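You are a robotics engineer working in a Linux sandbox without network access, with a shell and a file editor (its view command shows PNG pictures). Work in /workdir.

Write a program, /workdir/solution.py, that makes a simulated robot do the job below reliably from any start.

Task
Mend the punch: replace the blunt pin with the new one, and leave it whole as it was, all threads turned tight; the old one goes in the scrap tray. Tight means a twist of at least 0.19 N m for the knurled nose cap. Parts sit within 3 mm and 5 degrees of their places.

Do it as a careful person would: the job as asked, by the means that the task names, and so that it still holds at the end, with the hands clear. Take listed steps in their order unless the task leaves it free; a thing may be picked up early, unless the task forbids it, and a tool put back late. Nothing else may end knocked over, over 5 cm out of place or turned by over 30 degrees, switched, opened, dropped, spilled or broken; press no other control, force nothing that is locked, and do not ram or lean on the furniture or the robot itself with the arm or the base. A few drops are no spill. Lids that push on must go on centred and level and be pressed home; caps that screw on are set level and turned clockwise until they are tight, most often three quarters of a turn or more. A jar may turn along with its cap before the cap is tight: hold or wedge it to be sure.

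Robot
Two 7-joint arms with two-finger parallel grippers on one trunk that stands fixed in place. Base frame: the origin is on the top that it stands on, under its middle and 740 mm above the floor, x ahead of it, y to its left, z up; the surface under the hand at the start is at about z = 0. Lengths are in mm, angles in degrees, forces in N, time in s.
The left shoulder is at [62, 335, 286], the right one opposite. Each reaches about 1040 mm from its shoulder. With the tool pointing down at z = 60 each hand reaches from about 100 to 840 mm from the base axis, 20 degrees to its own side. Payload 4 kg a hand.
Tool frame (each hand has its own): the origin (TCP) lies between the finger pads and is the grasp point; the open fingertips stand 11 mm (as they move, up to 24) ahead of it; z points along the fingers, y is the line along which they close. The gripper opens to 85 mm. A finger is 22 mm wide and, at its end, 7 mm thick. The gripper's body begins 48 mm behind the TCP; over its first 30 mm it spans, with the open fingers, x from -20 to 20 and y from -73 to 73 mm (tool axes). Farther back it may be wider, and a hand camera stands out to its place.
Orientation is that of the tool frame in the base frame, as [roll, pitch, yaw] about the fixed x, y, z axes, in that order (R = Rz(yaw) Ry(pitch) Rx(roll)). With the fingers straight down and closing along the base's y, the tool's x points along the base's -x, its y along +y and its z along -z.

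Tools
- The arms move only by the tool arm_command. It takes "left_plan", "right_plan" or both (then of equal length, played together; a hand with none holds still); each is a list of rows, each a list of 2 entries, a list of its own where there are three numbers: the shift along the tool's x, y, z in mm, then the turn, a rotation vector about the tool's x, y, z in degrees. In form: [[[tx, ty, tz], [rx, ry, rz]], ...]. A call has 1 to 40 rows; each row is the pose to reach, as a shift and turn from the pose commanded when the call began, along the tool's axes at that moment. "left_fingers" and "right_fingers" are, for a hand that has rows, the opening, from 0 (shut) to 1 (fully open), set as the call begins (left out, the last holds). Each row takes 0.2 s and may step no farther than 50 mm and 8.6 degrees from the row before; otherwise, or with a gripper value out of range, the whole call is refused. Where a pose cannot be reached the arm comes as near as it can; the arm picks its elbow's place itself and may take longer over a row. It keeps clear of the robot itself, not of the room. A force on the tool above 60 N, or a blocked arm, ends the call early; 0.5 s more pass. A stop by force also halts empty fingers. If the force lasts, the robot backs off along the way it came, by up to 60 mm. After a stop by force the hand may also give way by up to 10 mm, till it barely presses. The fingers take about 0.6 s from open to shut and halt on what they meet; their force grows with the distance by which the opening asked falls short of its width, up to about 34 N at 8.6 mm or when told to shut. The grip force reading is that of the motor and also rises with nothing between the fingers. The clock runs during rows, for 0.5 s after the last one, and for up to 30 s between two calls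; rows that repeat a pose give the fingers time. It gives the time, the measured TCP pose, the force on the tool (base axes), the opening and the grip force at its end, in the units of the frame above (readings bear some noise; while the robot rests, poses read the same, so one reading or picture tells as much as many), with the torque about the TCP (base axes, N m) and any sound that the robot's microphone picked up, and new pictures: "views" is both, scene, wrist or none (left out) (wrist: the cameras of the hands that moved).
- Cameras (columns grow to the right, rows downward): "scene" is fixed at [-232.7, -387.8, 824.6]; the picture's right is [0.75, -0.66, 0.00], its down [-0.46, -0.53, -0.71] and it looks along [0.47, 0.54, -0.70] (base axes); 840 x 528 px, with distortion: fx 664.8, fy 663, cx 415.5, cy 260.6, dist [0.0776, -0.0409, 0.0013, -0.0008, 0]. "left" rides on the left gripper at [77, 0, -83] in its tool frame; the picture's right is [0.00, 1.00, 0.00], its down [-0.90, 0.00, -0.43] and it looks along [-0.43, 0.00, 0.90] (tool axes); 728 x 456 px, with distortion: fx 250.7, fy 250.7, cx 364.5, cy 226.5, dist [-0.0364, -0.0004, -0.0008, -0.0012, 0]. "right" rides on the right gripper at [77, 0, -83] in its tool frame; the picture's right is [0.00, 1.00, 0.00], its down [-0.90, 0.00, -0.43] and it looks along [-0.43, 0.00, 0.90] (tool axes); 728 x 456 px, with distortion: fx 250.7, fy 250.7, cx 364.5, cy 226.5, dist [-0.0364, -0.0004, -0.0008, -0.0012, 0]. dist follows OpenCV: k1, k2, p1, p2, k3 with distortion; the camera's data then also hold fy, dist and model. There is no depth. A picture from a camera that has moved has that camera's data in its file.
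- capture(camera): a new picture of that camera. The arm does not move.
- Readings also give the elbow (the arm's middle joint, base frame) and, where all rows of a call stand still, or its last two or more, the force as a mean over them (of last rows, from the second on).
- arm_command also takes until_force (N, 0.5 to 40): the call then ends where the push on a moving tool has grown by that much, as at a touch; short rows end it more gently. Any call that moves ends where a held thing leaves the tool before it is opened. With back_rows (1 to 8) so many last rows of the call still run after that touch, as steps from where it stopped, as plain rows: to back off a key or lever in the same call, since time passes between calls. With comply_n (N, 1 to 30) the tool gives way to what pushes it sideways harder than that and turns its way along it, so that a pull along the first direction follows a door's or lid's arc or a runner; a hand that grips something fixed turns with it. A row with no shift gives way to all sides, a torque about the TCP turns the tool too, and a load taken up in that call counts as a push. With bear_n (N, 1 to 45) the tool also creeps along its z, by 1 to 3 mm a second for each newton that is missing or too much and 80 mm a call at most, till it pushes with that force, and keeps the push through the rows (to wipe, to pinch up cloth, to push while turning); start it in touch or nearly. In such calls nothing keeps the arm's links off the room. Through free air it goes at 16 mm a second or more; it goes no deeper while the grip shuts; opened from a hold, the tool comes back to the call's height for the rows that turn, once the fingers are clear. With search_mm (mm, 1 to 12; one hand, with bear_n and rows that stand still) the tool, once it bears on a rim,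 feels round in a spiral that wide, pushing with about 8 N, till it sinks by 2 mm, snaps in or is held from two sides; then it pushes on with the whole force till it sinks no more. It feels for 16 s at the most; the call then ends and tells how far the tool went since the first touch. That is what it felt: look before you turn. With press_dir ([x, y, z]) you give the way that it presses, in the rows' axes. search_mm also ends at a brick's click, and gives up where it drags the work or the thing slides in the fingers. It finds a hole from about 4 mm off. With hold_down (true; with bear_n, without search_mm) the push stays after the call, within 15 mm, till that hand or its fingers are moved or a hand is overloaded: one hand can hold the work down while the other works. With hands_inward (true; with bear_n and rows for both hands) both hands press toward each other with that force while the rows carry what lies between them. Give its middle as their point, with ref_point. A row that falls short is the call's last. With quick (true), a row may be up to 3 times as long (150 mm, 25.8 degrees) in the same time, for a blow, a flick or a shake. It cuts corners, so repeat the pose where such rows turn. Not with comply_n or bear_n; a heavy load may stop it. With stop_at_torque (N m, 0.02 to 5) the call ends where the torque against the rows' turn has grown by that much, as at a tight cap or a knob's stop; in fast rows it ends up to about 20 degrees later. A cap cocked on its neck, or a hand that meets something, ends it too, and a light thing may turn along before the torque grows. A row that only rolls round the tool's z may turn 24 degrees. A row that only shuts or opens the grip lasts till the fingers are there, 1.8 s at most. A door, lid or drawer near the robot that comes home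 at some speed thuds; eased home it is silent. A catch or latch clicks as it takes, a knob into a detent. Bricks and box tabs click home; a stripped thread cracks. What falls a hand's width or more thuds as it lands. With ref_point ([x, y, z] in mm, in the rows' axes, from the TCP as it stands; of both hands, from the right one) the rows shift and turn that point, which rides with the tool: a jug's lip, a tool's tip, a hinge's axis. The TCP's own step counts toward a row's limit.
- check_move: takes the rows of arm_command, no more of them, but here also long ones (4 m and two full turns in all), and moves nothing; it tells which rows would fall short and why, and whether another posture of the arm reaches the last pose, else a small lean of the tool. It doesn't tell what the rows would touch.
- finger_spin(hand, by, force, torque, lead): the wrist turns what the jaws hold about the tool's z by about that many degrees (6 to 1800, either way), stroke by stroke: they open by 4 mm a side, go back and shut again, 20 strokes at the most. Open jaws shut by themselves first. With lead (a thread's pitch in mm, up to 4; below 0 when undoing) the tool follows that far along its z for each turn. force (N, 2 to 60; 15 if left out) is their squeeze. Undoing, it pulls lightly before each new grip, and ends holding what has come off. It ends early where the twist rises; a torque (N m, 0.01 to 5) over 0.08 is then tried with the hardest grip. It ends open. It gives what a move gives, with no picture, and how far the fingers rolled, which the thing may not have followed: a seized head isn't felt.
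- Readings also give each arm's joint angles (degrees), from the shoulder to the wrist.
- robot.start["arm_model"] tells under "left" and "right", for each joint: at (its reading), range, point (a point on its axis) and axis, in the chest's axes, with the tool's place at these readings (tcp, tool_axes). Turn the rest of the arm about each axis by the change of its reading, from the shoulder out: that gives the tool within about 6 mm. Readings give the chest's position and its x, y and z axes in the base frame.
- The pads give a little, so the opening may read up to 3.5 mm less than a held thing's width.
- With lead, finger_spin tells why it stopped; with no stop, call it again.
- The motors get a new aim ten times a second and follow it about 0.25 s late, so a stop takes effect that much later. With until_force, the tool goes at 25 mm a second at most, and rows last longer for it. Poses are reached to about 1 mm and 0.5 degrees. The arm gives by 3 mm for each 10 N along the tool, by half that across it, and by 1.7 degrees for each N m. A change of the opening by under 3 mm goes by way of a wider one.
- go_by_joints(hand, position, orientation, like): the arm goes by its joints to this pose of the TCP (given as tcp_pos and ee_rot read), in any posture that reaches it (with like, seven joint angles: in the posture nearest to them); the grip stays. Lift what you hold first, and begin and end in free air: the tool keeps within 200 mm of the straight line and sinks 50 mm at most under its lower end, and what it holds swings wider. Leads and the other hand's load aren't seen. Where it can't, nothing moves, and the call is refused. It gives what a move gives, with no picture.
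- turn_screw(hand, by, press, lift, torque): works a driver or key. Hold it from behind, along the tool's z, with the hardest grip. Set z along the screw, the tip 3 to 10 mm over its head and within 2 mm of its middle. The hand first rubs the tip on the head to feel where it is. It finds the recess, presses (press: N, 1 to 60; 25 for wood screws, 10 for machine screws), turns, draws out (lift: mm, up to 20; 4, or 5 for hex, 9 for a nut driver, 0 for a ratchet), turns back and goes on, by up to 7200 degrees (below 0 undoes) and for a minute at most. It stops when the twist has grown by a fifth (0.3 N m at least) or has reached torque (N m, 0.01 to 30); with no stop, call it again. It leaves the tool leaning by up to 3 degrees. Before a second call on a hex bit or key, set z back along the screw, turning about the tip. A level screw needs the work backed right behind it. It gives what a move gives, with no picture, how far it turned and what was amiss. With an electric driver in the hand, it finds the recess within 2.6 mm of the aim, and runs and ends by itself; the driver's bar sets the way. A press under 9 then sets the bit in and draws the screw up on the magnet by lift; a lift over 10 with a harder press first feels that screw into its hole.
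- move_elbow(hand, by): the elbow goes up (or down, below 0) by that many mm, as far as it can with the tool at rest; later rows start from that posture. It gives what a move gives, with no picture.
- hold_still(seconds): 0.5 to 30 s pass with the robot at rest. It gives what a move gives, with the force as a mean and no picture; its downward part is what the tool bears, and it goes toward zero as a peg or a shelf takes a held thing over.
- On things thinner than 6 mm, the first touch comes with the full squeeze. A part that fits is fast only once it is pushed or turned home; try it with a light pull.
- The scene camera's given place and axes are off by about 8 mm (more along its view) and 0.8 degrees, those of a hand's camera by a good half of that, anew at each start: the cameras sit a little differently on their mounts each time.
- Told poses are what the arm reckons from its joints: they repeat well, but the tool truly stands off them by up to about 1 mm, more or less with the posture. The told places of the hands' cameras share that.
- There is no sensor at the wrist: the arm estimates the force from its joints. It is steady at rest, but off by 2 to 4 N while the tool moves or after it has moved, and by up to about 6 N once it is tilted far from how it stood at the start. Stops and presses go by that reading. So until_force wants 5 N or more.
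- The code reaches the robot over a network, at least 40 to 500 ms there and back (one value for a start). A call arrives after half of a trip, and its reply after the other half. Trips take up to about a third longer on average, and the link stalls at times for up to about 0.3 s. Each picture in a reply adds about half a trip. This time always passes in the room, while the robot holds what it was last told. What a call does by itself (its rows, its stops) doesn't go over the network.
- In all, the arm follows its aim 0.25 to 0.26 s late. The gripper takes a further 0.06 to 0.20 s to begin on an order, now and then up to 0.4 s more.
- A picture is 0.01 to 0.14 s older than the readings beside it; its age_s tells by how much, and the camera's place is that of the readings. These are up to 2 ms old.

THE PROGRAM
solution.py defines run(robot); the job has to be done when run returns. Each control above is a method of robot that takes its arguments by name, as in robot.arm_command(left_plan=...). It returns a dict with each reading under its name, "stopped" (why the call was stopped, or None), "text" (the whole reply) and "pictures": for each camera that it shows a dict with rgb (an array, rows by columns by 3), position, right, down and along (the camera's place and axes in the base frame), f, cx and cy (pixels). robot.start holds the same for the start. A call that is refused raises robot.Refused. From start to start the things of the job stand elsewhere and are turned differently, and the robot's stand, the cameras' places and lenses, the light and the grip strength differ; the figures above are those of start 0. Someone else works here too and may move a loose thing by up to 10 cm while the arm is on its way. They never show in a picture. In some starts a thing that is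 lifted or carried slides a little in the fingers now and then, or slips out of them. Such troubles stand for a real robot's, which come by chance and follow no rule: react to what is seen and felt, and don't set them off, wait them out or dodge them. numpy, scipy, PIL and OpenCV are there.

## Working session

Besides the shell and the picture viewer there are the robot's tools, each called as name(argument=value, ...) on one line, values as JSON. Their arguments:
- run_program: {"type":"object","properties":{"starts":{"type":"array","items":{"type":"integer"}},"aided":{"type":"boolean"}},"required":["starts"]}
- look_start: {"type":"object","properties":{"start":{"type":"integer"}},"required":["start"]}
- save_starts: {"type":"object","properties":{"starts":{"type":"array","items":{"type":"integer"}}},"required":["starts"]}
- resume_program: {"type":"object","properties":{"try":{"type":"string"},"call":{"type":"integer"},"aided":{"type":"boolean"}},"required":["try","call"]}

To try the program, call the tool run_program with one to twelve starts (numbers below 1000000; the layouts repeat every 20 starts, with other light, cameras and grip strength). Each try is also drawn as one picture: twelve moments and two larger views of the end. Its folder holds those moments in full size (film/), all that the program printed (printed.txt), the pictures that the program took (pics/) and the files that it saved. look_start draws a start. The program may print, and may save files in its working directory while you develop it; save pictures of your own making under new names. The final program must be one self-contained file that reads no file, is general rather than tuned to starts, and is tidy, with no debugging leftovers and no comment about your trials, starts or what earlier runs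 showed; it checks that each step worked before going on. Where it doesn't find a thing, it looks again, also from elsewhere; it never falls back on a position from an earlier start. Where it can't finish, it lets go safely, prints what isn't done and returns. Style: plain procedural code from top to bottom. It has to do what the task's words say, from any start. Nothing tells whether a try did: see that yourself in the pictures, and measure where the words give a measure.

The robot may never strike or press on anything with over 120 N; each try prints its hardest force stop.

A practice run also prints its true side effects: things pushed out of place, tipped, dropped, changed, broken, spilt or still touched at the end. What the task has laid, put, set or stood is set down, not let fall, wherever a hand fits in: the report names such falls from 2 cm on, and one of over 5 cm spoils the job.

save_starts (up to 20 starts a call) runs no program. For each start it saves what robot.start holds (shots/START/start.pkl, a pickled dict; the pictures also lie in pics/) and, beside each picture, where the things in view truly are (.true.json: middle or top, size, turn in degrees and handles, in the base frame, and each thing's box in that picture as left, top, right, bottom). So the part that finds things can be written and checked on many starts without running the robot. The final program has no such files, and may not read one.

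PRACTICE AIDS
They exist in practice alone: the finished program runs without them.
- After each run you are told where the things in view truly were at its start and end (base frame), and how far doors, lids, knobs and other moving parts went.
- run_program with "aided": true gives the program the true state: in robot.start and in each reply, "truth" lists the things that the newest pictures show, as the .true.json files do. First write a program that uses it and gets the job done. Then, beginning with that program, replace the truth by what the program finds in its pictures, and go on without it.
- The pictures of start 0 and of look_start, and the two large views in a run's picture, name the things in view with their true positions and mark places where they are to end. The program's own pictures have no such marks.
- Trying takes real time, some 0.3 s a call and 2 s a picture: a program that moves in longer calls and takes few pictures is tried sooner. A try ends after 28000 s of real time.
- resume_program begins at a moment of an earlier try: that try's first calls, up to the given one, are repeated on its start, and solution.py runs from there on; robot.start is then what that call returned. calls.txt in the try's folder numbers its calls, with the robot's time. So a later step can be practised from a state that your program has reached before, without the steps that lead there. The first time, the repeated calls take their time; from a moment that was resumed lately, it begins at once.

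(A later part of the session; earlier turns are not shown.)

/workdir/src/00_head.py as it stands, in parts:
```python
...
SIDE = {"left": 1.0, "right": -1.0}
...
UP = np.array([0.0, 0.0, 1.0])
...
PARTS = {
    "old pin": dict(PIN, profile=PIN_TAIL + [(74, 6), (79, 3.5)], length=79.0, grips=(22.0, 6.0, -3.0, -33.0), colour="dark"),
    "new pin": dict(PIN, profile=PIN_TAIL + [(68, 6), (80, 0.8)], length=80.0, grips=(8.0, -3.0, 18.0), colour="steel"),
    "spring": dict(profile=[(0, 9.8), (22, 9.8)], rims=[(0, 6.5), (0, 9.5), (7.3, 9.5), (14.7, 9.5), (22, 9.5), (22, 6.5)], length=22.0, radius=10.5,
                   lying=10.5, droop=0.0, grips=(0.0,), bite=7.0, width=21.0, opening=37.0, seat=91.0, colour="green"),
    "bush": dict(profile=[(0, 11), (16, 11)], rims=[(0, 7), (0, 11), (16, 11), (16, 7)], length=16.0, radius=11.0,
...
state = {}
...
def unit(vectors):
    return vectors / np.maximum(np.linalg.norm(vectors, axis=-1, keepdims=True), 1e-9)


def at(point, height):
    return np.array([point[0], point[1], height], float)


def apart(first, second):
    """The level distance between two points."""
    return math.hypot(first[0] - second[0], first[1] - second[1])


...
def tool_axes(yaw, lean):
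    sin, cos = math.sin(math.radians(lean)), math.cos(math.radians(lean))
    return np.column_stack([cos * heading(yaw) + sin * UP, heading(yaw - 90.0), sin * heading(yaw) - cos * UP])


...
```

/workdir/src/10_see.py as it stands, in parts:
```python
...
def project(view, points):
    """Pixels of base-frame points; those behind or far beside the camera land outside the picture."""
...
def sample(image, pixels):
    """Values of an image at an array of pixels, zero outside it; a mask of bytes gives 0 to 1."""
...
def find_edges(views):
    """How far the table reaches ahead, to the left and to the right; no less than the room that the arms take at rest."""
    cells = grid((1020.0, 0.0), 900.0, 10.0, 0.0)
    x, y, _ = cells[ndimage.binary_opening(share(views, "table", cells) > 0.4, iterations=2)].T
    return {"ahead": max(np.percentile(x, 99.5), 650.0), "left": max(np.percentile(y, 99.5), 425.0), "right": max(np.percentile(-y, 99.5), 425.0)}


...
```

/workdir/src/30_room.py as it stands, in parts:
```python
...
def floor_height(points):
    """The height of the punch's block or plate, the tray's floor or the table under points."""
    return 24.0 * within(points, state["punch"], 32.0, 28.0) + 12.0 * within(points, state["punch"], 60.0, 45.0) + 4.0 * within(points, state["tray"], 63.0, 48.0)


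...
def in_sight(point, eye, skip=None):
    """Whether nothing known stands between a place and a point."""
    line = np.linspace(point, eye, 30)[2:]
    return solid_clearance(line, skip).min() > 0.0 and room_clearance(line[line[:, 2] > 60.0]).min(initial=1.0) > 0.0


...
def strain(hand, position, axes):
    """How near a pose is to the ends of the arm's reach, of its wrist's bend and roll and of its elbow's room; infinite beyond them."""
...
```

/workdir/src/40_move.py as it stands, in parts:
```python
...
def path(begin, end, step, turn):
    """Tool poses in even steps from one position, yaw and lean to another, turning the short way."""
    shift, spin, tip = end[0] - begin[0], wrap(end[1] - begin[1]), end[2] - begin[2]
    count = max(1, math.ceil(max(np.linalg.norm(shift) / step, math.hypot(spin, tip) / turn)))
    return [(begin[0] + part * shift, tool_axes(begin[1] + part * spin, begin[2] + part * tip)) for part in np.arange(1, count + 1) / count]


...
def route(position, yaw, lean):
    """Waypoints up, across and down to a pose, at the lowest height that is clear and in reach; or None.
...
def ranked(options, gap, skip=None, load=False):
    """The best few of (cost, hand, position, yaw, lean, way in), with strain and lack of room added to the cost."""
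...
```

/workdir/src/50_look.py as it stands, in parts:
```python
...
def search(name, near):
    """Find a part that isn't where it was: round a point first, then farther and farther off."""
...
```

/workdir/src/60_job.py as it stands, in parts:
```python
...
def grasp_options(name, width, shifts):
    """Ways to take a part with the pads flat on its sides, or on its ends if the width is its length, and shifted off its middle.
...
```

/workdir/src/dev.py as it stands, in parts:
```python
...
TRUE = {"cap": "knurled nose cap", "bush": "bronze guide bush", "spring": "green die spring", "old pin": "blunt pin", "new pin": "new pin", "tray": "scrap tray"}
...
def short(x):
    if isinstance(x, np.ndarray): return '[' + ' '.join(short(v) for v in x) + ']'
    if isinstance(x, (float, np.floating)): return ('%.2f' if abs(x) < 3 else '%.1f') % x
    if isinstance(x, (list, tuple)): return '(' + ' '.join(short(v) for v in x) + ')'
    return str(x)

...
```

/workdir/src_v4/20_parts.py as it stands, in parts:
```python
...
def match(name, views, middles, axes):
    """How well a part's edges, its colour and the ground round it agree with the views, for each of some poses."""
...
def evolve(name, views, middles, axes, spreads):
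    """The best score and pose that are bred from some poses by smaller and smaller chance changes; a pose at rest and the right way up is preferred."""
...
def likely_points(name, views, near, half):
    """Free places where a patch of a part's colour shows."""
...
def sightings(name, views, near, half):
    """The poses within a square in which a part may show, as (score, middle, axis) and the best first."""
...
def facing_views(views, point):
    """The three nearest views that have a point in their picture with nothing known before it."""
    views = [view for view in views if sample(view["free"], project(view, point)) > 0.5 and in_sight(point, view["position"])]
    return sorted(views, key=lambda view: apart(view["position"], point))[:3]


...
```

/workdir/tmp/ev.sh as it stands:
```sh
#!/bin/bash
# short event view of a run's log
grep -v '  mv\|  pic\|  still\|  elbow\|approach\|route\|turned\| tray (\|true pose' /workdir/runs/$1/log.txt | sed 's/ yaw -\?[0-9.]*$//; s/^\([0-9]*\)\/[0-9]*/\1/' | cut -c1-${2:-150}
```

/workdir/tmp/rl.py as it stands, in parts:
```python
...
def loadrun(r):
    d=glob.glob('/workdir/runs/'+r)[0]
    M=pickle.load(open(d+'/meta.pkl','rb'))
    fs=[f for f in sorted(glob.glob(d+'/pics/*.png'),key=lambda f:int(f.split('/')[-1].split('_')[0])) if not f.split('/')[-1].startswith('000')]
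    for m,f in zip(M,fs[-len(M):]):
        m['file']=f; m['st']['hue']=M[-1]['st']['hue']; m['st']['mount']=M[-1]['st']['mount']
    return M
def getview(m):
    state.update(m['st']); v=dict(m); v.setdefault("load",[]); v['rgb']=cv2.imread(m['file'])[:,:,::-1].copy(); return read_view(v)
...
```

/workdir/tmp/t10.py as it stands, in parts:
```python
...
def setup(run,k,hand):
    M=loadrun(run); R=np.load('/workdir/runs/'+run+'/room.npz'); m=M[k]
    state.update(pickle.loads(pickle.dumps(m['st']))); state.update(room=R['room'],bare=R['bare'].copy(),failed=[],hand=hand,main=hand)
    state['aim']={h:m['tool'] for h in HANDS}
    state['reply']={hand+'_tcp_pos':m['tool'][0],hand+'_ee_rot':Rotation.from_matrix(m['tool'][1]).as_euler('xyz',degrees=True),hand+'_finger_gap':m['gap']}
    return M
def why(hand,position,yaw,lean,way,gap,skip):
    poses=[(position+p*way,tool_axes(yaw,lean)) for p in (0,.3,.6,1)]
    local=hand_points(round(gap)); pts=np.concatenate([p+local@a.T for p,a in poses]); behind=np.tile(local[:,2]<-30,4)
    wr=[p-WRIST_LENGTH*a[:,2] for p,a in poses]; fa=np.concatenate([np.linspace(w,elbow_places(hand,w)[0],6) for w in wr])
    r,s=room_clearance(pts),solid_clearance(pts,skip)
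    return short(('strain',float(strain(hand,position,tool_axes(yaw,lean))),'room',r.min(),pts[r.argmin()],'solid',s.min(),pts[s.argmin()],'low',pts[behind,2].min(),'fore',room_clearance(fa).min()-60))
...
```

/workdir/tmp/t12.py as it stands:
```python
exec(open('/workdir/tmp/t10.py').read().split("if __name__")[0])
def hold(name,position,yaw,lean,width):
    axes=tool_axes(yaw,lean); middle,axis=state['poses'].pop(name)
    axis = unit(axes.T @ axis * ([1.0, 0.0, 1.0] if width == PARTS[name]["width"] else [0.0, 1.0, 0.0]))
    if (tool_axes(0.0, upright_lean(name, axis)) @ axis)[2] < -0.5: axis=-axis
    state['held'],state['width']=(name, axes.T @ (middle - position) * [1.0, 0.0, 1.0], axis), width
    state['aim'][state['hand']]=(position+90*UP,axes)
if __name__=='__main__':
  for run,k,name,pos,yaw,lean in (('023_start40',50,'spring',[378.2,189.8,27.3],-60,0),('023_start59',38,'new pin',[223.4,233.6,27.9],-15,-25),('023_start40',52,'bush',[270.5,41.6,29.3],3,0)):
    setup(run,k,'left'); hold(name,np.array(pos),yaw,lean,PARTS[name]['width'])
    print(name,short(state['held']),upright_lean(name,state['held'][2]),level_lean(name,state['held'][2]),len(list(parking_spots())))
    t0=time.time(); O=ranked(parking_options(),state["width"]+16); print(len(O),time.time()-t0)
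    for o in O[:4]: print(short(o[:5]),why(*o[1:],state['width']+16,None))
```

```bash
cd /workdir && for s in 351 304; do echo "#### $s"; bash tmp/ev.sh 034_start$s 170 | grep -v posture | awk '/DROPPED|INJECTED/{p=1} p' | head -60; done
```

```text
#### 351
258 DROPPED spring [593.6 -219.9 102.3]
269 SEARCH spring [593.6 -219.9 0.00] (23 24 25) ((559.0 -204.0 10.0) 90 68.0)
269 sighting spring (0.74 [558.7 -203.0 10.5] [-0.94 0.35 0.00]) TRUE [559.0, -204.0, 10.0] tilt 90
269 ===== scrap the old pin
302 in tray 0.55 ([709.6 -83.5 12.7] [0.98 -0.15 -0.10]) TRUE [714.0, -86.0, 13.0] tilt 95
304 SEARCH old pin [711.0 -71.0 0.00] () None
319 SEARCH old pin [469.6 -95.8 0.00] (28 29 30) ((714.0 -86.0 13.0) 95 -101.0)
319 on punch old pin 0.02 5.0 TRUE [714.0, -86.0, 13.0] tilt 95
319 askew old pin -0.01 [468.8 -95.4 100.8] [-0.03 0.04 1.00] TRUE [714.0, -86.0, 13.0] tilt 95
319 sighting old pin (0.51 [637.9 -75.3 8.7] [0.06 -0.99 -0.10]) TRUE [714.0, -86.0, 13.0] tilt 95
335   closer old pin (0.91 [714.5 -85.3 12.7] [-0.99 0.07 -0.10]) TRUE [714.0, -86.0, 13.0] tilt 95
335 ===== fit the new pin
340 confirm new pin 1.12 [480.9 -1.44 40.0] [0.00 0.00 1.00] shift [-0.60 0.60 0.00] TRUE [482.0, -3.0, 40.0] tilt 0
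359 fit new pin [0.04 0.40 0.92]
362 on punch new pin 0.55 0.00 TRUE [470.0, -97.0, 97.0] tilt 0
362 ===== fit the spring
368 confirm spring 1.00 [559.6 -203.6 10.5] [-0.92 0.38 0.00] shift [0.90 -0.60 0.00] TRUE [559.0, -204.0, 10.0] tilt 90
395 SEARCH spring [559.6 -203.6 0.00] (38 39 40) ((491.0 -167.0 10.0) 90 65.0)
395 sighting spring (0.76 [489.8 -165.8 10.7] [-0.92 0.38 -0.09]) TRUE [491.0, -167.0, 10.0] tilt 90
418   closer spring (0.73 [490.8 -166.3 10.5] [0.90 -0.44 0.00]) TRUE [491.0, -167.0, 10.0] tilt 90
427 confirm spring 0.79 [490.5 -166.3 10.5] [0.86 -0.51 0.00] shift [-0.30 0.00 0.00] TRUE [491.0, -167.0, 10.0] tilt 90
456 confirm spring 0.51 [295.5 -170.7 10.5] [0.75 0.67 0.00] shift [0.70 0.30 0.00] TRUE [296.0, -172.0, 10.0] tilt 90
461 confirm spring 1.08 [297.3 -170.4 10.5] [0.68 0.73 0.00] shift [1.80 0.30 0.00] TRUE [296.0, -172.0, 10.0] tilt 90
473 INJECTED drop spring [324.1 -142.1 207.3]
473 DROPPED spring [324.1 -142.1 207.3]
487 SEARCH spring [324.1 -142.1 0.00] (48 49 50) ((305.0 1.00 10.0) 90 143.0)
487 sighting spring (0.92 [307.8 1.32 14.3] [0.10 -0.69 0.72]) TRUE [305.0, 1.0, 10.0] tilt 90
514   closer spring (0.84 [305.0 2.16 11.0] [0.00 0.00 1.00]) TRUE [305.0, 1.0, 10.0] tilt 90
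520 confirm spring 0.92 [305.9 2.76 11.0] [0.00 0.00 1.00] shift [0.90 0.60 0.00] TRUE [305.0, 1.0, 10.0] tilt 90
558 fit spring [0.09 8.4 52.1]
578 confirm spring 0.99 [593.7 -220.5 11.0] [0.00 0.00 1.00] shift [-1.30 0.00 0.00] TRUE [594.0, -222.0, 10.0] tilt 90
580 confirm spring 1.00 [593.7 -220.5 11.0] [0.00 0.00 1.00] shift [0.00 0.00 0.00] TRUE [594.0, -222.0, 10.0] tilt 90
617 fit spring [-0.23 7.1 52.2]
632 DROPPED spring [445.8 4.2 27.7]
658 SEARCH spring [445.8 4.2 0.00] (61 62 63) ((443.0 8.0 10.0) 90 -90.0)
658 sighting spring (0.81 [444.0 8.8 11.0] [0.00 0.00 1.00]) TRUE [443.0, 8.0, 10.0] tilt 90
666 confirm spring 0.78 [445.5 8.5 11.0] [0.00 0.00 1.00] shift [1.50 -0.30 0.00] TRUE [443.0, 8.0, 10.0] tilt 90
703 fit spring [0.13 6.4 52.0]
723 confirm spring 0.92 [490.7 4.4 11.0] [0.00 0.00 1.00] shift [-2.60 0.60 0.00] TRUE [491.0, 4.0, 10.0] tilt 90
726 confirm spring 0.75 [489.8 4.4 11.0] [0.00 0.00 1.00] shift [-0.90 0.00 0.00] TRUE [491.0, 4.0, 10.0] tilt 90
763 fit spring [5.9 2.11 52.4]
783 confirm spring 0.93 [568.0 -274.0 11.0] [0.00 0.00 1.00] shift [-0.40 -3.4 0.00] TRUE [568.0, -274.0, 10.0] tilt 90
786 confirm spring 0.97 [567.7 -274.0 11.0] [0.00 0.00 1.00] shift [-0.30 0.00 0.00] TRUE [568.0, -274.0, 10.0] tilt 90
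802 INJECTED perch spring [2.43 3.7 0.00]
802 DROPPED spring [472.1 -92.0 154.7]
827 SEARCH spring [472.1 -92.0 0.00] (74 75 76) ((507.0 65.0 10.0) 90 -104.0)
827 on punch spring -0.11 -3.0 TRUE [507.0, 65.0, 10.0] tilt 90
827 askew spring 0.16 [480.2 -100.9 47.0] [0.00 0.00 1.00] TRUE [507.0, 65.0, 10.0] tilt 90
827 sighting spring (0.74 [506.8 66.4 10.5] [0.98 -0.22 0.00]) TRUE [507.0, 65.0, 10.0] tilt 90
848   closer spring (0.00 [506.8 66.4 10.5] [0.98 -0.22 0.00]) TRUE [507.0, 65.0, 10.0] tilt 90
848 sighting spring (0.74 [507.0 66.2 10.5] [0.98 -0.21 0.00]) TRUE [507.0, 65.0, 10.0] tilt 90
873 SEARCH spring [469.6 134.2 0.00] (79 80) ((507.0 65.0 10.0) 90 -104.0)
889 SEARCH spring [469.6 -325.8 0.00] (81 82) ((507.0 65.0 10.0) 90 -104.0)
911 SEARCH spring [699.6 -95.8 0.00] (83 84) None
945 calibrate left 6 ([-3.1 -2.17 -1.94 -0.38 0.32 0.01] [471.2 -98.1 0.00] 0.06) TRUE [468.0, -219.0, 29.0] tilt 0
950 SEARCH spring [632.2 66.8 0.00] (91) ((507.0 65.0 10.0) 90 -104.0)
973 SEARCH spring [632.2 -258.4 0.00] (92 93 94) ((507.0 65.0 10.0) 90 -104.0)
1000 SEARCH spring [307.0 66.8 0.00] (95 96 97) ((507.0 65.0 10.0) 90 -104.0)
1000 sighting spring (1.07 [506.8 66.7 12.0] [-0.43 -0.06 0.90]) TRUE [507.0, 65.0, 10.0] tilt 90
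1000 sighting spring (0.83 [507.2 69.5 10.5] [0.19 0.98 0.00]) TRUE [507.0, 65.0, 10.0] tilt 90
#### 304
700 INJECTED drop cap [202.0 130.4 199.5]
700 DROPPED cap [202.0 130.4 199.5]
714 SEARCH cap [202.0 130.4 0.00] (83 84 85) ((203.0 130.0 100.0) 0 74.0)
714 on punch cap 1.04 -1.50 TRUE [203.0, 130.0, 100.0] tilt 0
748 confirm cap 1.12 [326.9 80.8 29.0] [0.00 0.00 1.00] shift [-1.60 0.30 0.00] TRUE [329.0, 81.0, 29.0] tilt 0
748 ===== take the bush off
781 confirm bush 1.25 [400.8 179.8 8.0] [0.00 0.00 1.00] shift [-1.30 0.00 0.00] TRUE [402.0, 180.0, 8.0] tilt 0
781 ===== take the spring off
815 confirm spring 1.20 [376.8 -19.8 11.0] [0.00 0.00 1.00] shift [-1.30 0.00 0.00] TRUE [378.0, -20.0, 11.0] tilt 0
815 ===== scrap the old pin
830 INJECTED drop old pin [201.7 129.7 131.7]
830 DROPPED old pin [201.7 129.7 131.7]
850 SEARCH old pin [201.7 129.7 0.00] (92 93 94) ((203.0 130.0 97.0) 0 -92.0)
850 on punch old pin 0.80 -3.0 TRUE [203.0, 130.0, 97.0] tilt 0
892 in tray 0.85 ([226.1 -110.6 12.7] [0.01 -1.00 -0.10]) TRUE [227.0, -112.0, 13.0] tilt 95
892 ===== fit the new pin
898 confirm new pin 1.01 [148.9 94.9 40.0] [0.00 0.00 1.00] shift [-0.60 -0.30 0.00] TRUE [150.0, 95.0, 40.0] tilt 0
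915 INJECTED perch new pin [2.73 2.70 0.00]
915 DROPPED new pin [205.2 133.1 122.1]
928 SEARCH new pin [205.2 133.1 0.00] (99 100 101) ((-45.0 269.0 9.0) 95 35.0)
928 on punch new pin 0.04 5.0 TRUE [-45.0, 269.0, 9.0] tilt 95
928 askew new pin 0.09 [201.5 130.3 88.9] [0.25 0.01 0.97] TRUE [-45.0, 269.0, 9.0] tilt 95
928 sighting new pin (1.12 [-44.8 267.0 10.1] [0.56 -0.83 -0.05]) TRUE [-45.0, 269.0, 9.0] tilt 95
960   closer new pin (0.00 [-44.8 267.0 10.1] [0.56 -0.83 -0.05]) TRUE [-45.0, 269.0, 9.0] tilt 95
960 sighting new pin (1.11 [-45.6 267.6 8.7] [0.55 -0.83 -0.10]) TRUE [-45.0, 269.0, 9.0] tilt 95
992 SEARCH new pin [202.6 360.2 0.00] (105 106 107) ((-45.0 269.0 9.0) 95 35.0)
992 sighting new pin (0.66 [240.6 112.1 20.7] [0.03 0.99 -0.10]) TRUE [-45.0, 269.0, 9.0] tilt 95
1012   closer new pin (0.26 [243.8 87.0 20.7] [0.08 0.99 -0.10]) TRUE [-45.0, 269.0, 9.0] tilt 95
1012 sighting new pin (0.51 [169.4 101.4 20.7] [-0.16 0.98 -0.10]) TRUE [-45.0, 269.0, 9.0] tilt 95
1030   closer new pin (0.28 [168.1 89.3 20.7] [-0.15 0.98 -0.10]) TRUE [-45.0, 269.0, 9.0] tilt 95
1047 SEARCH new pin [202.6 -99.8 0.00] (114 115 116) ((-45.0 269.0 9.0) 95 35.0)
1047 sighting new pin (0.44 [253.1 131.5 8.7] [-0.07 -0.99 -0.10]) TRUE [-45.0, 269.0, 9.0] tilt 95
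1047 sighting new pin (0.42 [334.1 59.7 40.0] [0.00 0.00 1.00]) TRUE [-45.0, 269.0, 9.0] tilt 95
1075 SEARCH new pin [432.6 130.2 0.00] (117 118 119) ((-45.0 269.0 9.0) 95 35.0)
1075 sighting new pin (0.68 [202.9 85.0 26.2] [0.95 0.14 0.29]) TRUE [-45.0, 269.0, 9.0] tilt 95
1093   closer new pin (0.26 [241.3 171.0 20.7] [-0.01 -1.00 -0.10]) TRUE [-45.0, 269.0, 9.0] tilt 95
1093 sighting new pin (0.65 [310.3 365.0 19.3] [-0.00 -1.00 -0.02]) TRUE [-45.0, 269.0, 9.0] tilt 95
1121   closer new pin (0.00 [310.3 365.0 19.3] [-0.00 -1.00 -0.02]) TRUE [-45.0, 269.0, 9.0] tilt 95
1138 SEARCH new pin [365.3 292.9 0.00] (126 127 128) ((-45.0 269.0 9.0) 95 35.0)
1138 sighting new pin (0.70 [248.6 114.5 19.9] [0.15 0.97 0.18]) TRUE [-45.0, 269.0, 9.0] tilt 95
1156   closer new pin (0.24 [326.9 106.7 8.7] [-0.99 -0.13 -0.10]) TRUE [-45.0, 269.0, 9.0] tilt 95
1156 sighting new pin (0.28 [334.3 108.9 40.0] [0.00 0.00 1.00]) TRUE [-45.0, 269.0, 9.0] tilt 95
1172 SEARCH new pin [365.3 -32.4 0.00] (132 133 134) ((-45.0 269.0 9.0) 95 35.0)
1172 sighting new pin (0.43 [286.2 -123.4 8.7] [-0.11 -0.99 -0.10]) TRUE [-45.0, 269.0, 9.0] tilt 95
1172 sighting new pin (0.43 [286.1 -123.4 8.7] [-0.11 -0.99 -0.10]) TRUE [-45.0, 269.0, 9.0] tilt 95
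1198 SEARCH new pin [40.0 292.9 0.00] () None
1212 SEARCH new pin [40.0 -32.4 0.00] (136 137) ((-45.0 269.0 9.0) 95 35.0)
1212 sighting new pin (0.41 [163.2 151.2 20.7] [-0.14 -0.98 -0.10]) TRUE [-45.0, 269.0, 9.0] tilt 95
1212 sighting new pin (0.40 [161.0 72.8 52.0] [0.00 0.00 1.00]) TRUE [-45.0, 269.0, 9.0] tilt 95
1243 SEARCH new pin [202.6 590.2 0.00] (138 139 140) ((-45.0 269.0 9.0) 95 35.0)
1243 sighting new pin (0.40 [92.1 810.2 8.7] [1.00 -0.01 -0.10]) TRUE [-45.0, 269.0, 9.0] tilt 95
1243 sighting new pin (0.40 [91.9 810.2 8.7] [1.00 -0.01 -0.10]) TRUE [-45.0, 269.0, 9.0] tilt 95
1267 SEARCH new pin [202.6 -329.8 0.00] () None
1274 SEARCH new pin [662.6 130.2 0.00] () None
1292 SEARCH new pin [527.9 455.5 0.00] (142 143 144) ((-45.0 269.0 9.0) 95 35.0)
1292 sighting new pin (0.55 [312.7 363.0 8.7] [-0.03 1.00 -0.10]) TRUE [-45.0, 269.0, 9.0] tilt 95
1292 sighting new pin (0.55 [313.0 363.2 8.7] [-0.02 1.00 -0.10]) TRUE [-45.0, 269.0, 9.0] tilt 95
1323 SEARCH new pin [527.9 -195.1 0.00] (145 146 147) ((-45.0 269.0 9.0) 95 35.0)
1323 sighting new pin (0.65 [290.5 -122.7 8.7] [-0.08 -0.99 -0.10]) TRUE [-45.0, 269.0, 9.0] tilt 95
1350   closer new pin (0.40 [284.8 -126.1 8.7] [0.02 1.00 -0.10]) TRUE [-45.0, 269.0, 9.0] tilt 95
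```

View /workdir/runs/034_start319/film.png

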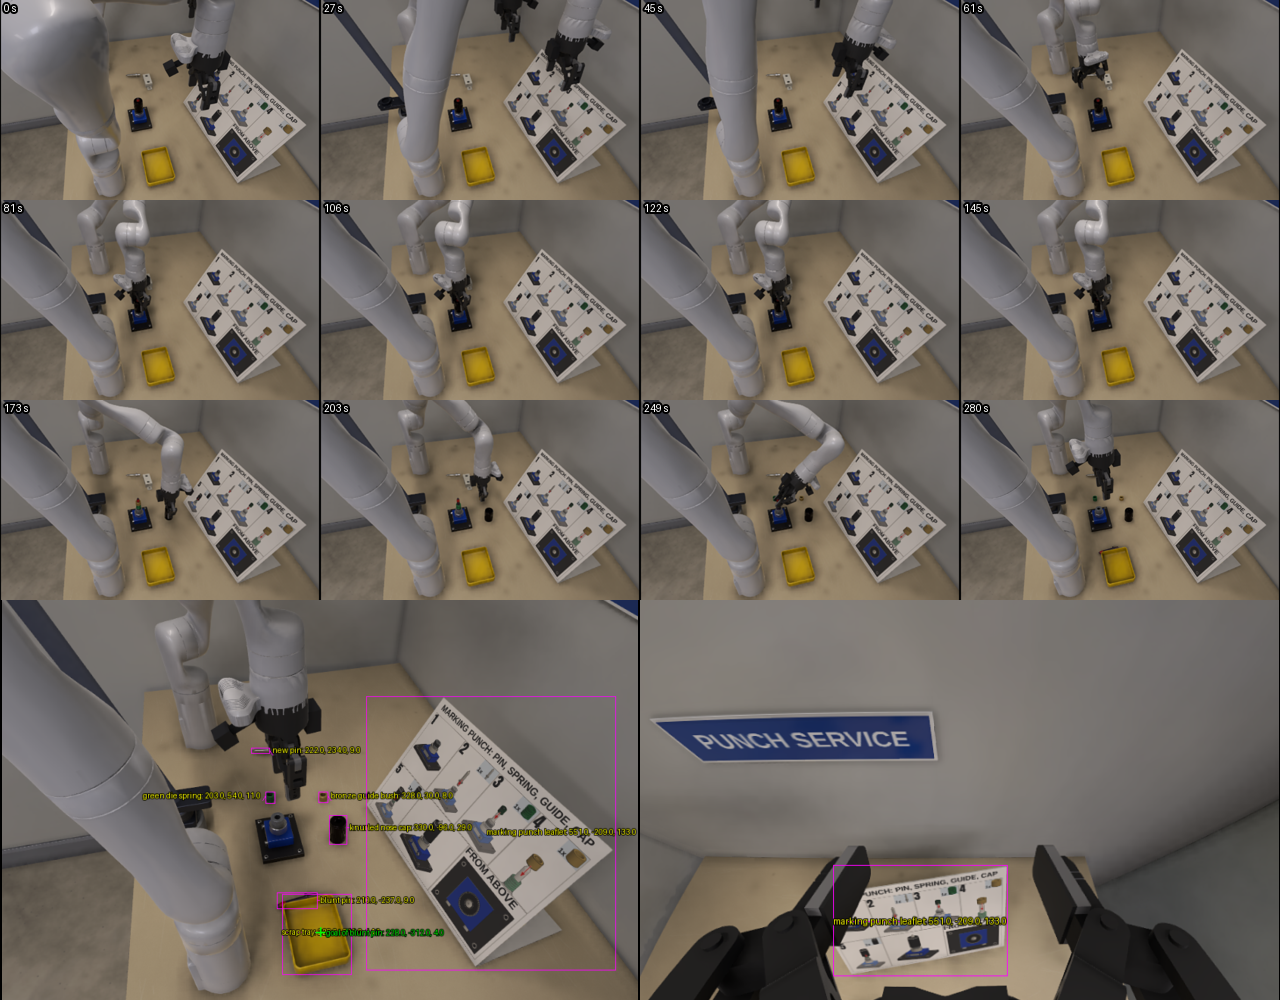

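```bash
cd /workdir && bash tmp/ev.sh 034_start304 170 | grep -v posture | awk '/DROPPED|INJECTED/{exit} 1' | head -70; grep -h "first sight" runs/0[23]*/log.txt | awk '{s=$4; gsub(/\(/,"",s); print (s<0.8?"low":"ok")}' | sort | uniq -c
```

```text
0 ===== find the punch, the tray and the new pin
49 edges 740.0 800.0 550.0
73 calibrate left 6 ([-0.42 -1.56 -3.6 -0.40 -0.16 0.12] [202.6 130.2 0.00] 90.1) TRUE [203.0, 130.0, 94.0] tilt 0
73 SEARCH new pin [202.6 130.2 0.00] (0 1 2 3 4 10 11 12 13 14 15) ((150.0 95.0 40.0) 0 11.0)
73 first sight ((0.49 [228.2 -36.8 8.7] [0.99 -0.08 -0.10]) (0.48 [229.3 -37.9 8.7] [-0.99 -0.05 -0.10])) TRUE [150.0, 95.0, 40.0] tilt 0
94 SEARCH new pin [228.2 -36.8 0.00] (16 17 18) ((150.0 95.0 40.0) 0 11.0)
94 sighting new pin (0.78 [148.9 95.3 40.0] [0.00 0.00 1.00]) TRUE [150.0, 95.0, 40.0] tilt 0
114   closer new pin (0.46 [153.8 80.6 75.5] [0.05 -0.04 1.00]) TRUE [150.0, 95.0, 40.0] tilt 0
114 sighting new pin (0.45 [281.9 -94.1 8.7] [-0.05 0.99 -0.10]) TRUE [150.0, 95.0, 40.0] tilt 0
135 SEARCH new pin [202.6 130.2 0.00] (22 23 24) ((150.0 95.0 40.0) 0 11.0)
135 askew new pin 0.07 [208.9 147.2 207.6] [0.26 0.10 0.96] TRUE [150.0, 95.0, 40.0] tilt 0
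135 sighting new pin (0.74 [148.9 95.3 40.0] [0.00 0.00 1.00]) TRUE [150.0, 95.0, 40.0] tilt 0
135 sighting new pin (0.46 [224.7 -38.3 8.7] [-0.99 -0.07 -0.10]) TRUE [150.0, 95.0, 40.0] tilt 0
168 SEARCH new pin [202.6 360.2 0.00] (25 26 27) ((150.0 95.0 40.0) 0 11.0)
168 sighting new pin (0.73 [149.5 95.2 40.0] [0.00 0.00 1.00]) TRUE [150.0, 95.0, 40.0] tilt 0
168 sighting new pin (0.65 [240.6 111.6 20.7] [0.03 1.00 -0.10]) TRUE [150.0, 95.0, 40.0] tilt 0
187   closer new pin (0.34 [243.6 170.6 20.7] [0.12 -0.99 -0.10]) TRUE [150.0, 95.0, 40.0] tilt 0
204 SEARCH new pin [202.6 -99.8 0.00] (31 32 33) ((150.0 95.0 40.0) 0 11.0)
204 sighting new pin (0.75 [148.8 95.1 40.0] [0.00 0.00 1.00]) TRUE [150.0, 95.0, 40.0] tilt 0
204 sighting new pin (0.44 [253.4 126.8 8.7] [-0.07 -0.99 -0.10]) TRUE [150.0, 95.0, 40.0] tilt 0
232 SEARCH new pin [432.6 130.2 0.00] (34 35 36) ((150.0 95.0 40.0) 0 11.0)
232 sighting new pin (0.71 [206.2 86.9 31.4] [0.92 0.15 0.36]) TRUE [150.0, 95.0, 40.0] tilt 0
249   closer new pin (0.67 [149.5 95.2 40.0] [0.00 0.00 1.00]) TRUE [150.0, 95.0, 40.0] tilt 0
249 sighting new pin (0.61 [310.1 361.8 14.6] [-0.02 -0.99 0.16]) TRUE [150.0, 95.0, 40.0] tilt 0
277   closer new pin (0.39 [299.5 394.6 8.7] [0.16 -0.98 -0.10]) TRUE [150.0, 95.0, 40.0] tilt 0
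294 SEARCH new pin [365.3 292.9 0.00] (43 44 45) ((150.0 95.0 40.0) 0 11.0)
294 sighting new pin (0.53 [311.3 369.8 20.2] [-0.01 1.00 -0.02]) TRUE [150.0, 95.0, 40.0] tilt 0
316   closer new pin (0.35 [300.1 394.1 8.7] [0.19 -0.98 -0.10]) TRUE [150.0, 95.0, 40.0] tilt 0
316 sighting new pin (0.47 [300.1 414.1 8.7] [0.27 -0.96 -0.10]) TRUE [150.0, 95.0, 40.0] tilt 0
333 SEARCH new pin [365.3 -32.4 0.00] (49 50 51) ((150.0 95.0 40.0) 0 11.0)
333 sighting new pin (0.99 [149.1 94.5 40.0] [0.00 0.00 1.00]) TRUE [150.0, 95.0, 40.0] tilt 0
333 sighting new pin (0.50 [78.4 107.3 8.7] [0.98 -0.17 -0.10]) TRUE [150.0, 95.0, 40.0] tilt 0
382 calibrate right 6 ([-0.83 -1.36 -0.06 -0.34 -0.12 -0.15] [203.4 128.6 0.00] 90.1) TRUE [203.0, 130.0, 94.0] tilt 0
382 SEARCH new pin [40.0 292.9 0.00] () None
402 SEARCH new pin [40.0 -32.4 0.00] (59 60) ((150.0 95.0 40.0) 0 11.0)
402 sighting new pin (0.45 [158.4 74.0 41.4] [-0.09 0.02 1.00]) TRUE [150.0, 95.0, 40.0] tilt 0
402 sighting new pin (0.45 [162.4 151.1 20.7] [-0.18 -0.98 -0.10]) TRUE [150.0, 95.0, 40.0] tilt 0
432 SEARCH new pin [202.6 590.2 0.00] (61 62 63) ((150.0 95.0 40.0) 0 11.0)
432 sighting new pin (0.42 [95.8 810.4 8.7] [1.00 -0.02 -0.10]) TRUE [150.0, 95.0, 40.0] tilt 0
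432 sighting new pin (0.37 [187.7 809.3 8.7] [-0.99 0.14 -0.10]) TRUE [150.0, 95.0, 40.0] tilt 0
457 SEARCH new pin [202.6 -329.8 0.00] () None
463 SEARCH new pin [662.6 130.2 0.00] () None
483 SEARCH new pin [527.9 455.5 0.00] (65 66 67) ((150.0 95.0 40.0) 0 11.0)
483 sighting new pin (0.55 [312.1 362.8 8.7] [-0.02 1.00 -0.10]) TRUE [150.0, 95.0, 40.0] tilt 0
500   closer new pin (0.39 [299.1 394.9 8.7] [0.16 -0.98 -0.10]) TRUE [150.0, 95.0, 40.0] tilt 0
500 sighting new pin (0.55 [312.4 362.8 8.7] [-0.02 1.00 -0.10]) TRUE [150.0, 95.0, 40.0] tilt 0
518   closer new pin (0.41 [299.5 394.1 8.7] [0.16 -0.98 -0.10]) TRUE [150.0, 95.0, 40.0] tilt 0
548 SEARCH new pin [527.9 -195.1 0.00] (74 75 76) ((150.0 95.0 40.0) 0 11.0)
548 sighting new pin (0.66 [290.7 -124.1 8.7] [-0.10 -0.99 -0.10]) TRUE [150.0, 95.0, 40.0] tilt 0
574   closer new pin (0.40 [283.0 -129.1 8.7] [-0.07 -0.99 -0.10]) TRUE [150.0, 95.0, 40.0] tilt 0
574 sighting new pin (0.52 [245.7 -184.8 8.7] [0.98 0.15 -0.10]) TRUE [150.0, 95.0, 40.0] tilt 0
592   closer new pin (0.43 [229.5 -182.9 8.7] [1.00 0.00 -0.10]) TRUE [150.0, 95.0, 40.0] tilt 0
592 ===== take the cap off
      8 low
     91 ok
```

```bash
cd /workdir && cat > tmp/t25.py <<'EOF'
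import glob,re,numpy as np
n=0;rows=[]
for run in sorted(glob.glob('/workdir/runs/0[23]*')):
    if not glob.glob(run+'/log.txt'): continue
    L=open(run+'/log.txt').read().split('\n')
    ev=[i for i,l in enumerate(L) if ' DROPPED ' in l]
    stuck=[(i,l) for i,l in enumerate(L) if ' STUCK ' in l]
    for k,i in enumerate(ev):
        m=re.search(r'DROPPED (.*?) \[(.*?)\]',L[i]); name=m[1]; p=np.array(m[2].split(),float)
        kind='perch' if 'INJECTED perch' in L[i-1] else 'inj' if 'INJECTED' in L[i-1] else 'nat'
        t=None
        for l in L[i:]:
            mm=re.search(r'SEARCH %s .*\(\((.*?)\) (\d+)'%name,l)
            if mm: t=np.array(mm[1].split(),float); tilt=int(mm[2]); break
        nxt=min([j for j in ev[k+1:] if name in L[j]]+[len(L)])
        st=[l.split('STUCK ')[1] for j,l in stuck if i<j<nxt and name in l]
        rows.append((run.split('/')[-1],kind,name,p,t,tilt if t is not None else None,st))
for kind in('nat','inj','perch'):
    R=[r for r in rows if r[1]==kind]; D=[np.hypot(*(r[3]-r[4])[:2]) for r in R if r[4] is not None]
    print(kind,len(R),'stuck',sum(bool(r[6]) for r in R),'dist pct',np.percentile(D,[25,50,75,90,95]).round())
    for r in R:
        if r[6]: print('    ',r[0],r[2],r[3].round(),r[4],r[5],r[6])
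print()
for lo,hi in((0,60),(60,110),(110,150),(150,200),(200,500)):
    R=[r for r in rows if lo<=r[3][2]<hi and r[4] is not None and r[1]!='perch']; D=[np.hypot(*(r[3]-r[4])[:2]) for r in R]
    print(lo,hi,len(R),np.percentile(D,[25,50,75,90]).round(),sum(bool(r[6]) for r in R))
EOF
python tmp/t25.py
```

```text
nat 39 stuck 5 dist pct [  4.  29.  89. 136. 237.]
     021_start36 spring [203. 209.  64.] [204. 217.  10.] 90 ["the spring doesn't get where it belongs"]
     028_start83 new pin [229.  55. 102.] [268.  96.   9.] 95 ["the new pin doesn't get where it belongs"]
     030_start219 new pin [194. -45. 272.] [41.  1. 78.] 157 ["the new pin can't be reached"]
     033_start298 cap [369. 192. 110.] [-88. 289.  19.] 90 ["the cap isn't in sight"]
     034_start339 new pin [259. 224. 101.] [-91. 213.   6.] 90 ["the new pin can't be reached"]
inj 115 stuck 14 dist pct [ 12.  58. 118. 185. 227.]
     020_start33 bush [192. 154. 136.] None None ["the bush isn't in sight"]
     021_start31 old pin [732. -67. 116.] [557. -49.   9.] 95 ["the old pin can't be reached"]
     021_start31 spring [ 563. -206.   92.] [ 587. -194.   10.] 90 ["the spring doesn't get where it belongs"]
     021_start31 cap [470. -98. 122.] [ 140. -592. -721.] 90 ["the cap can't be reached"]
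     021_start32 cap [313. 109. 110.] [440. 100.  18.] 90 ["the cap can't be reached"]
     021_start34 new pin [241. 110. 135.] [66. 33.  9.] 95 ["the new pin can't be reached"]
     021_start35 bush [347.  63. 133.] [277.   2.  44.] 0 ["the bush can't be reached"]
     021_start38 new pin [302. 150.  22.] [355. 145.   9.] 95 ["the new pin doesn't get where it belongs"]
     021_start39 old pin [ 194. -201.  103.] [ 283. -242.    9.] 95 ["the old pin can't be reached"]
     023_start40 bush [322. -20. 160.] [271.  42.  11.] 90 ['there is no room to set the bush down']
     023_start40 spring [264. 134. 151.] [379. 190.  10.] 90 ['there is no room to set the spring down']
     023_start46 old pin [213. -74. 138.] [308.  49.   9.] 95 ["the old pin can't be reached"]
     023_start57 new pin [254. -70. 123.] [266. -65. 109.] 22 ["the new pin isn't in sight"]
     034_start319 old pin [ 229. -188.  146.] [ 210. -237.    9.] 95 ["the old pin can't be reached"]
perch 53 stuck 8 dist pct [  3.   4.   8. 131. 226.]
     028_start83 cap [248. -75. 154.] [-40. -60.  18.] 89 ["the cap isn't in sight"]
     028_start86 spring [208.  83. 154.] [631. 282.  10.] 90 ["the spring isn't in sight"]
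     028_start86 bush [205.  84. 151.] [203.  82. 131.] 16 ["the bush isn't in sight"]
     028_start86 cap [192.  77. 172.] [199.  79. 111.] 16 ["the cap isn't in sight"]
     028_start87 bush [206. 131. 150.] [204. 132. 132.] 19 ["the bush can't be reached"]
     033_start297 bush [259. -72. 150.] [294. -43.  25.] 142 ["the bush can't be reached"]
     034_start304 new pin [205. 133. 122.] [-45. 269.   9.] 95 ["the new pin isn't in sight"]
     034_start351 spring [472. -92. 155.] [507.  65.  10.] 90 ["the spring isn't in sight"]

0 60 9 [ 5. 15. 35. 45.] 1
60 110 51 [  5.  34.  82. 121.] 7
110 150 45 [  4.  65. 126. 190.] 7
150 200 39 [ 27.  66. 114. 191.] 2
200 500 9 [ 38. 121. 150. 173.] 1
```

```bash
cd /workdir && cat > tmp/t26.py <<'EOF'
exec(open('/workdir/tmp/t12.py').read().split("if __name__=='__main__':\n  for")[0])
def in_reach(w): return True
def home(hand):
    state['hand']=hand; p=np.array([480,SIDE[hand]*260.,350]); state['aim'][hand]=(p,tool_axes(0,0)); state['reply'][hand+'_finger_gap']=85.
for run,k,name,mid,ax in (('034_start304',101,'new pin',[-45.6,267.6,8.7],[.55,-.83,-.1]),('034_start339',32,'new pin',[-88,214,8.7],[.93,.34,-.1]),('033_start298',61,'cap',[-88,289,18.5],[.4,.9,0]),('033_start298',61,'cap',[-40,-60,18.5],[.4,.9,0]),('033_start298',61,'new pin',[66,33,8.7],[.4,.9,-.1]),('034_start351',76,'spring',[507,66,10.5],[.98,-.22,0]),('034_start319',24,'old pin',[210.7,-237.1,8.7],[-1,0,-.1])):
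    M=setup(run,k,'left'); state['edges']=find_edges([getview(m) for m in M[:10]]); e=state['edges']; setup(run,k,'left'); state['edges']=e
    state['main']=M[k]['hand']; state['held']=None
    state['poses'][name]=(np.array(mid,float),unit(np.array(ax,float)))
    print(run,name,mid)
    for shifts,spare in(((0.,),16),((0.,),8),((-6.,6.),8)):
        G=grasp_options(name,PARTS[name]['width'],shifts)
        O=ranked(G,PARTS[name]['width']+spare,name)
        print('  ',shifts,spare,len(G),len(O))
        for o in O[:3]:
            home(o[1]); r=route(o[2]+o[5],o[3],o[4]); print('      ',short(o[:5]),'route',r and r[0][0][2])
        if O: break
    if not O:
        for o in sorted(G,key=lambda o:o[0]+strain(o[1],o[2],tool_axes(*o[3:5])))[:3]: print('    x ',short(o[:5]),why(*o[1:],PARTS[name]['width']+8,name))
EOF
python tmp/t26.py
```

```text
034_start304 new pin [-45.6, 267.6, 8.7]
   (0.0,) 16 86 10
       (56.7 left [-28.3 241.5 24.3] -236.5 55.0) route 350.0
       (64.7 left [-35.2 251.9 24.3] -236.5 55.0) route 350.0
       (72.7 left [-22.0 232.0 24.3] -236.5 55.0) route 350.0
034_start339 new pin [-88, 214, 8.7]
   (0.0,) 16 86 10
       (186.0 left [-89.3 213.5 27.9] -159.9 -25.0) route 350.0
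       (188.3 left [-85.5 214.9 27.5] -159.9 -15.0) route 350.0
       (196.0 left [-93.4 212.0 27.4] -159.9 -35.0) route 350.0
033_start298 cap [-88, 289, 18.5]
   (0.0,) 16 108 10
       (196.0 right [-86.4 292.5 26.6] 66.0 15.0) route 350.0
       (197.8 right [-85.6 294.5 26.5] 66.0 0.00) route None
       (201.2 right [-90.8 282.6 26.5] 66.0 0.00) route 350.0
033_start298 cap [-40, -60, 18.5]
   (0.0,) 16 108 10
       (227.0 left [-43.7 -68.4 26.6] -114.0 -15.0) route None
       (227.3 left [-44.5 -70.0 27.0] -114.0 -25.0) route None
       (237.5 left [-45.2 -71.6 26.7] -114.0 -35.0) route 350.0
033_start298 new pin [66, 33, 8.7]
   (0.0,) 16 86 10
       (87.8 right [74.8 52.8 27.4] 66.0 -35.0) route 350.0
       (100.6 right [79.1 62.5 27.4] 66.0 -35.0) route 350.0
       (119.5 right [78.7 61.6 24.3] -114.0 55.0) route None
034_start351 spring [507, 66, 10.5]
   (0.0,) 16 36 0
   (0.0,) 8 36 0
   (-6.0, 6.0) 8 72 0
    x  (70.0 right [485.9 70.7 26.1] -12.7 45.0) (strain 8.3 room 0.00 [294.1 113.8 168.9] solid 62.2 [452.3 11.4 74.2] low 39.7 fore -44.0)
    x  (74.0 right [489.7 69.9 27.3] -192.7 -35.0) (strain 4.4 room 0.00 [510.9 88.2 22.6] solid 61.9 [453.8 11.1 70.5] low 34.3 fore -56.0)
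    x  (66.0 right [482.1 71.6 24.2] -12.7 55.0) (strain 12.5 room 0.00 [283.2 116.2 120.5] solid 58.0 [51.9 219.4 279.7] low 24.2 fore -28.8)
034_start319 old pin [210.7, -237.1, 8.7]
   (0.0,) 16 106 0
   (0.0,) 8 106 0
   (-6.0, 6.0) 8 192 0
    x  (30.7 left [207.7 -237.1 25.5] 180.0 0.00) (strain 0.00 room 193.5 [263.7 -219.1 150.5] solid -1.60 [196.7 -247.1 11.6] low 63.5 fore 202.2)
    x  (33.7 left [210.7 -237.1 25.5] 180.0 0.00) (strain 0.00 room 189.5 [266.7 -219.1 150.5] solid -1.60 [199.7 -247.1 11.6] low 63.5 fore 198.2)
    x  (33.7 left [198.7 -237.1 25.5] 180.0 0.00) (strain 0.00 room 201.5 [254.7 -219.1 150.5] solid -1.60 [187.7 -247.1 11.6] low 63.5 fore 210.2)
```

```bash
cd /workdir && cat > tmp/t27.py <<'EOF'
exec(open('/workdir/tmp/t12.py').read().split("if __name__=='__main__':\n  for")[0])
run='034_start304'
M=setup(run,21,'left'); V=[getview(m) for m in M[19:22]]; setup(run,21,'left')
t=np.array([149.,95.2,40]); print(state['poses'].keys())
for v in V: print(v['position'].round(), match('new pin',[v],t,UP), sample(v['free'],project(v,t)), in_sight(at(t,15),v['position']))
print(likely_points('new pin',V,t,60.).round())
print(short(sightings('new pin',V,t,60.)))
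print(short(evolve('new pin',V,t[None],UP[None],(2,1,1,.5,0))))
ims=[]
for v in V:
    c=project(v,t).astype(int); im=cv2.resize(np.pad(v['rgb'],((100,100),(100,100),(0,0)))[c[1]:c[1]+200,c[0]:c[0]+200],None,fx=2,fy=2); ims.append(im)
cv2.imwrite('/workdir/tmp/a.png',np.hstack(ims)[...,::-1])
EOF
python tmp/t27.py
```

```text
dict_keys(['old pin', 'spring', 'bush', 'cap'])
[235. 146. 264.] [0.8124009] 1.0 True
[183.   2. 264.] [0.92675513] 1.0 True
[ 50.  79. 263.] [0.8774656] 1.0 True
[[167.  77.   0.]
 [167. 155.   0.]]
((0.47 [154.1 80.5 76.4] [0.06 -0.05 1.00]) (0.35 [179.5 78.5 20.7] [0.99 -0.11 -0.10]) (0.27 [163.7 171.7 20.7] [-0.28 -0.96 -0.10]) (0.12 [150.9 161.5 61.9] [0.11 -0.15 0.98]))
(0.89 [149.4 95.4 40.0] [0.00 0.00 1.00])
```

View /workdir/tmp/a.png

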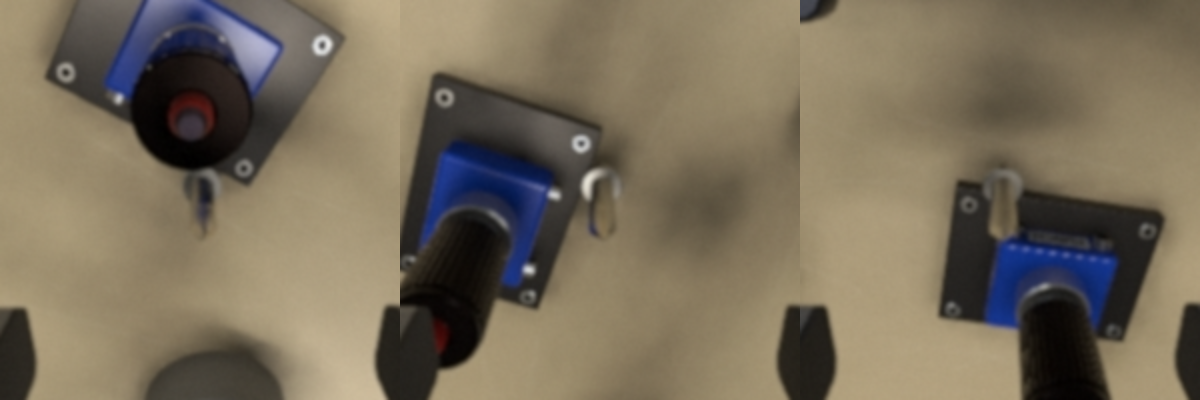

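```bash
cd /workdir && cat > tmp/t28.py <<'EOF'
exec(open('/workdir/tmp/t12.py').read().split("if __name__=='__main__':\n  for")[0])
import re,os
from multiprocessing import Pool
cv2.setNumThreads(1)
jobs=[]
for run in sorted(glob.glob('/workdir/runs/0[23]*')):
    if int(run.split('/')[-1][:3])<24 or not os.path.exists(run+'/room.npz'): continue
    pics=[];last=None
    for l in open(run+'/log.txt'):
        m=re.search(r'sighting (.*?) \((\S+) \[(.*?)\] \[(.*?)\]\) TRUE (\[.*?\])',l)
        if m: last=m; pics=[]
        m=re.search(r'  pic (\d+)',l)
        if m: pics.append(int(m[1]))
        m=re.search(r'closer (.*?) \((\S+) \[(.*?)\]',l)
        if m and last and len(pics)>1 and len(pics)<4: jobs.append((run.split('/')[-1],last[1],float(last[2]),np.array(last[3].split(),float),np.array(last[4].split(),float),np.array(eval(last[5])),pics,float(m[2]),np.array(m[3].split(),float))); last=None
def f(j):
    run,name,s,mid,ax,t,pics,s2,mid2=j
    M=loadrun(run); V=[getview(M[i]) for i in pics]; setup(run,pics[-1],'left')
    F=facing_views(V,at(mid,floor_height(mid)+15))
    if len(F)<2: return None
    return evolve(name,F,mid[None],unit(ax)[None],(4.0, 3.0, 2.0, 2.0, 1.0, 1.0, 0.5, 0.5, 0.25, 0.0))
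with Pool(2) as p: R=p.map(f,jobs)
T=[];Fa=[]
for j,r in zip(jobs,R):
    true=apart(j[3],j[5])<15
    (T if true else Fa).append((r[0] if r else -1,j[7],j[2],j[0],j[1],j[3].round(),apart(j[8],j[5])<15))
print(len(T),len(Fa))
for x in sorted(T,key=lambda x:x[0])[:16]: print('T',short(x))
for x in sorted(Fa,key=lambda x:-x[0])[:16]: print('F',short(x))
EOF
time python tmp/t28.py
```

```text
31 49
T (-1 0.00 0.74 034_start351 spring [507.0 66.0 10.0] True)
T (-0.07 0.91 1.07 024_start63 spring [374.0 -98.0 11.0] True)
T (0.06 0.89 0.88 033_start292 new pin [116.0 14.0 9.0] True)
T (0.06 0.94 0.94 030_start215 spring [381.0 -55.0 11.0] True)
T (0.18 0.72 0.83 028_start83 spring [346.0 -19.0 10.0] True)
T (0.32 1.30 1.40 028_start84 bush [286.0 151.0 8.0] True)
T (0.34 1.31 1.25 033_start298 bush [238.0 -85.0 8.0] True)
T (0.52 0.84 0.92 034_start351 spring [308.0 1.00 14.0] True)
T (0.61 1.07 1.34 034_start308 bush [244.0 -61.0 8.0] True)
T (0.61 0.00 0.90 034_start339 new pin [-84.0 214.0 9.0] True)
T (0.70 0.78 0.88 028_start83 new pin [242.0 66.0 9.0] True)
T (0.73 1.13 1.22 034_start305 spring [443.0 -14.0 11.0] True)
T (0.75 0.00 1.12 034_start304 new pin [-45.0 267.0 10.0] True)
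T (0.75 1.23 1.21 030_start211 spring [518.0 -284.0 11.0] True)
T (0.77 0.73 0.76 034_start351 spring [490.0 -166.0 11.0] True)
T (0.79 0.84 0.92 031_start222 new pin [257.0 208.0 40.0] True)
F (0.62 0.00 0.51 028_start87 bush [265.0 -162.0 26.0] False)
F (0.60 0.94 0.65 034_start297 old pin [280.0 -233.0 9.0] True)
F (0.59 0.59 0.52 034_start339 new pin [226.0 -235.0 9.0] False)
F (0.54 0.54 0.68 030_start219 new pin [284.0 -312.0 9.0] False)
F (0.53 0.54 0.64 034_start339 new pin [284.0 -357.0 9.0] False)
F (0.52 0.91 0.51 034_start351 old pin [638.0 -75.0 9.0] True)
F (0.46 0.47 0.60 034_start339 new pin [286.0 -351.0 9.0] False)
F (0.45 0.32 0.74 028_start83 cap [242.0 -14.0 35.0] False)
F (0.45 0.43 0.52 034_start304 new pin [246.0 -185.0 9.0] False)
F (0.44 0.42 0.59 028_start83 cap [254.0 -121.0 30.0] False)
F (0.44 0.44 0.53 034_start304 new pin [241.0 -185.0 9.0] False)
F (0.43 0.53 0.64 034_start339 new pin [218.0 -219.0 12.0] False)
F (0.43 0.43 0.54 028_start86 cap [223.0 24.0 30.0] False)
F (0.41 0.20 0.65 033_start298 cap [203.0 81.0 32.0] False)
F (0.41 0.41 0.77 034_start339 new pin [316.0 167.0 22.0] False)
F (0.41 0.39 0.61 034_start304 new pin [310.0 362.0 15.0] False)
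real	0m43.592s
user	1m22.985s
sys	0m1.745s
```

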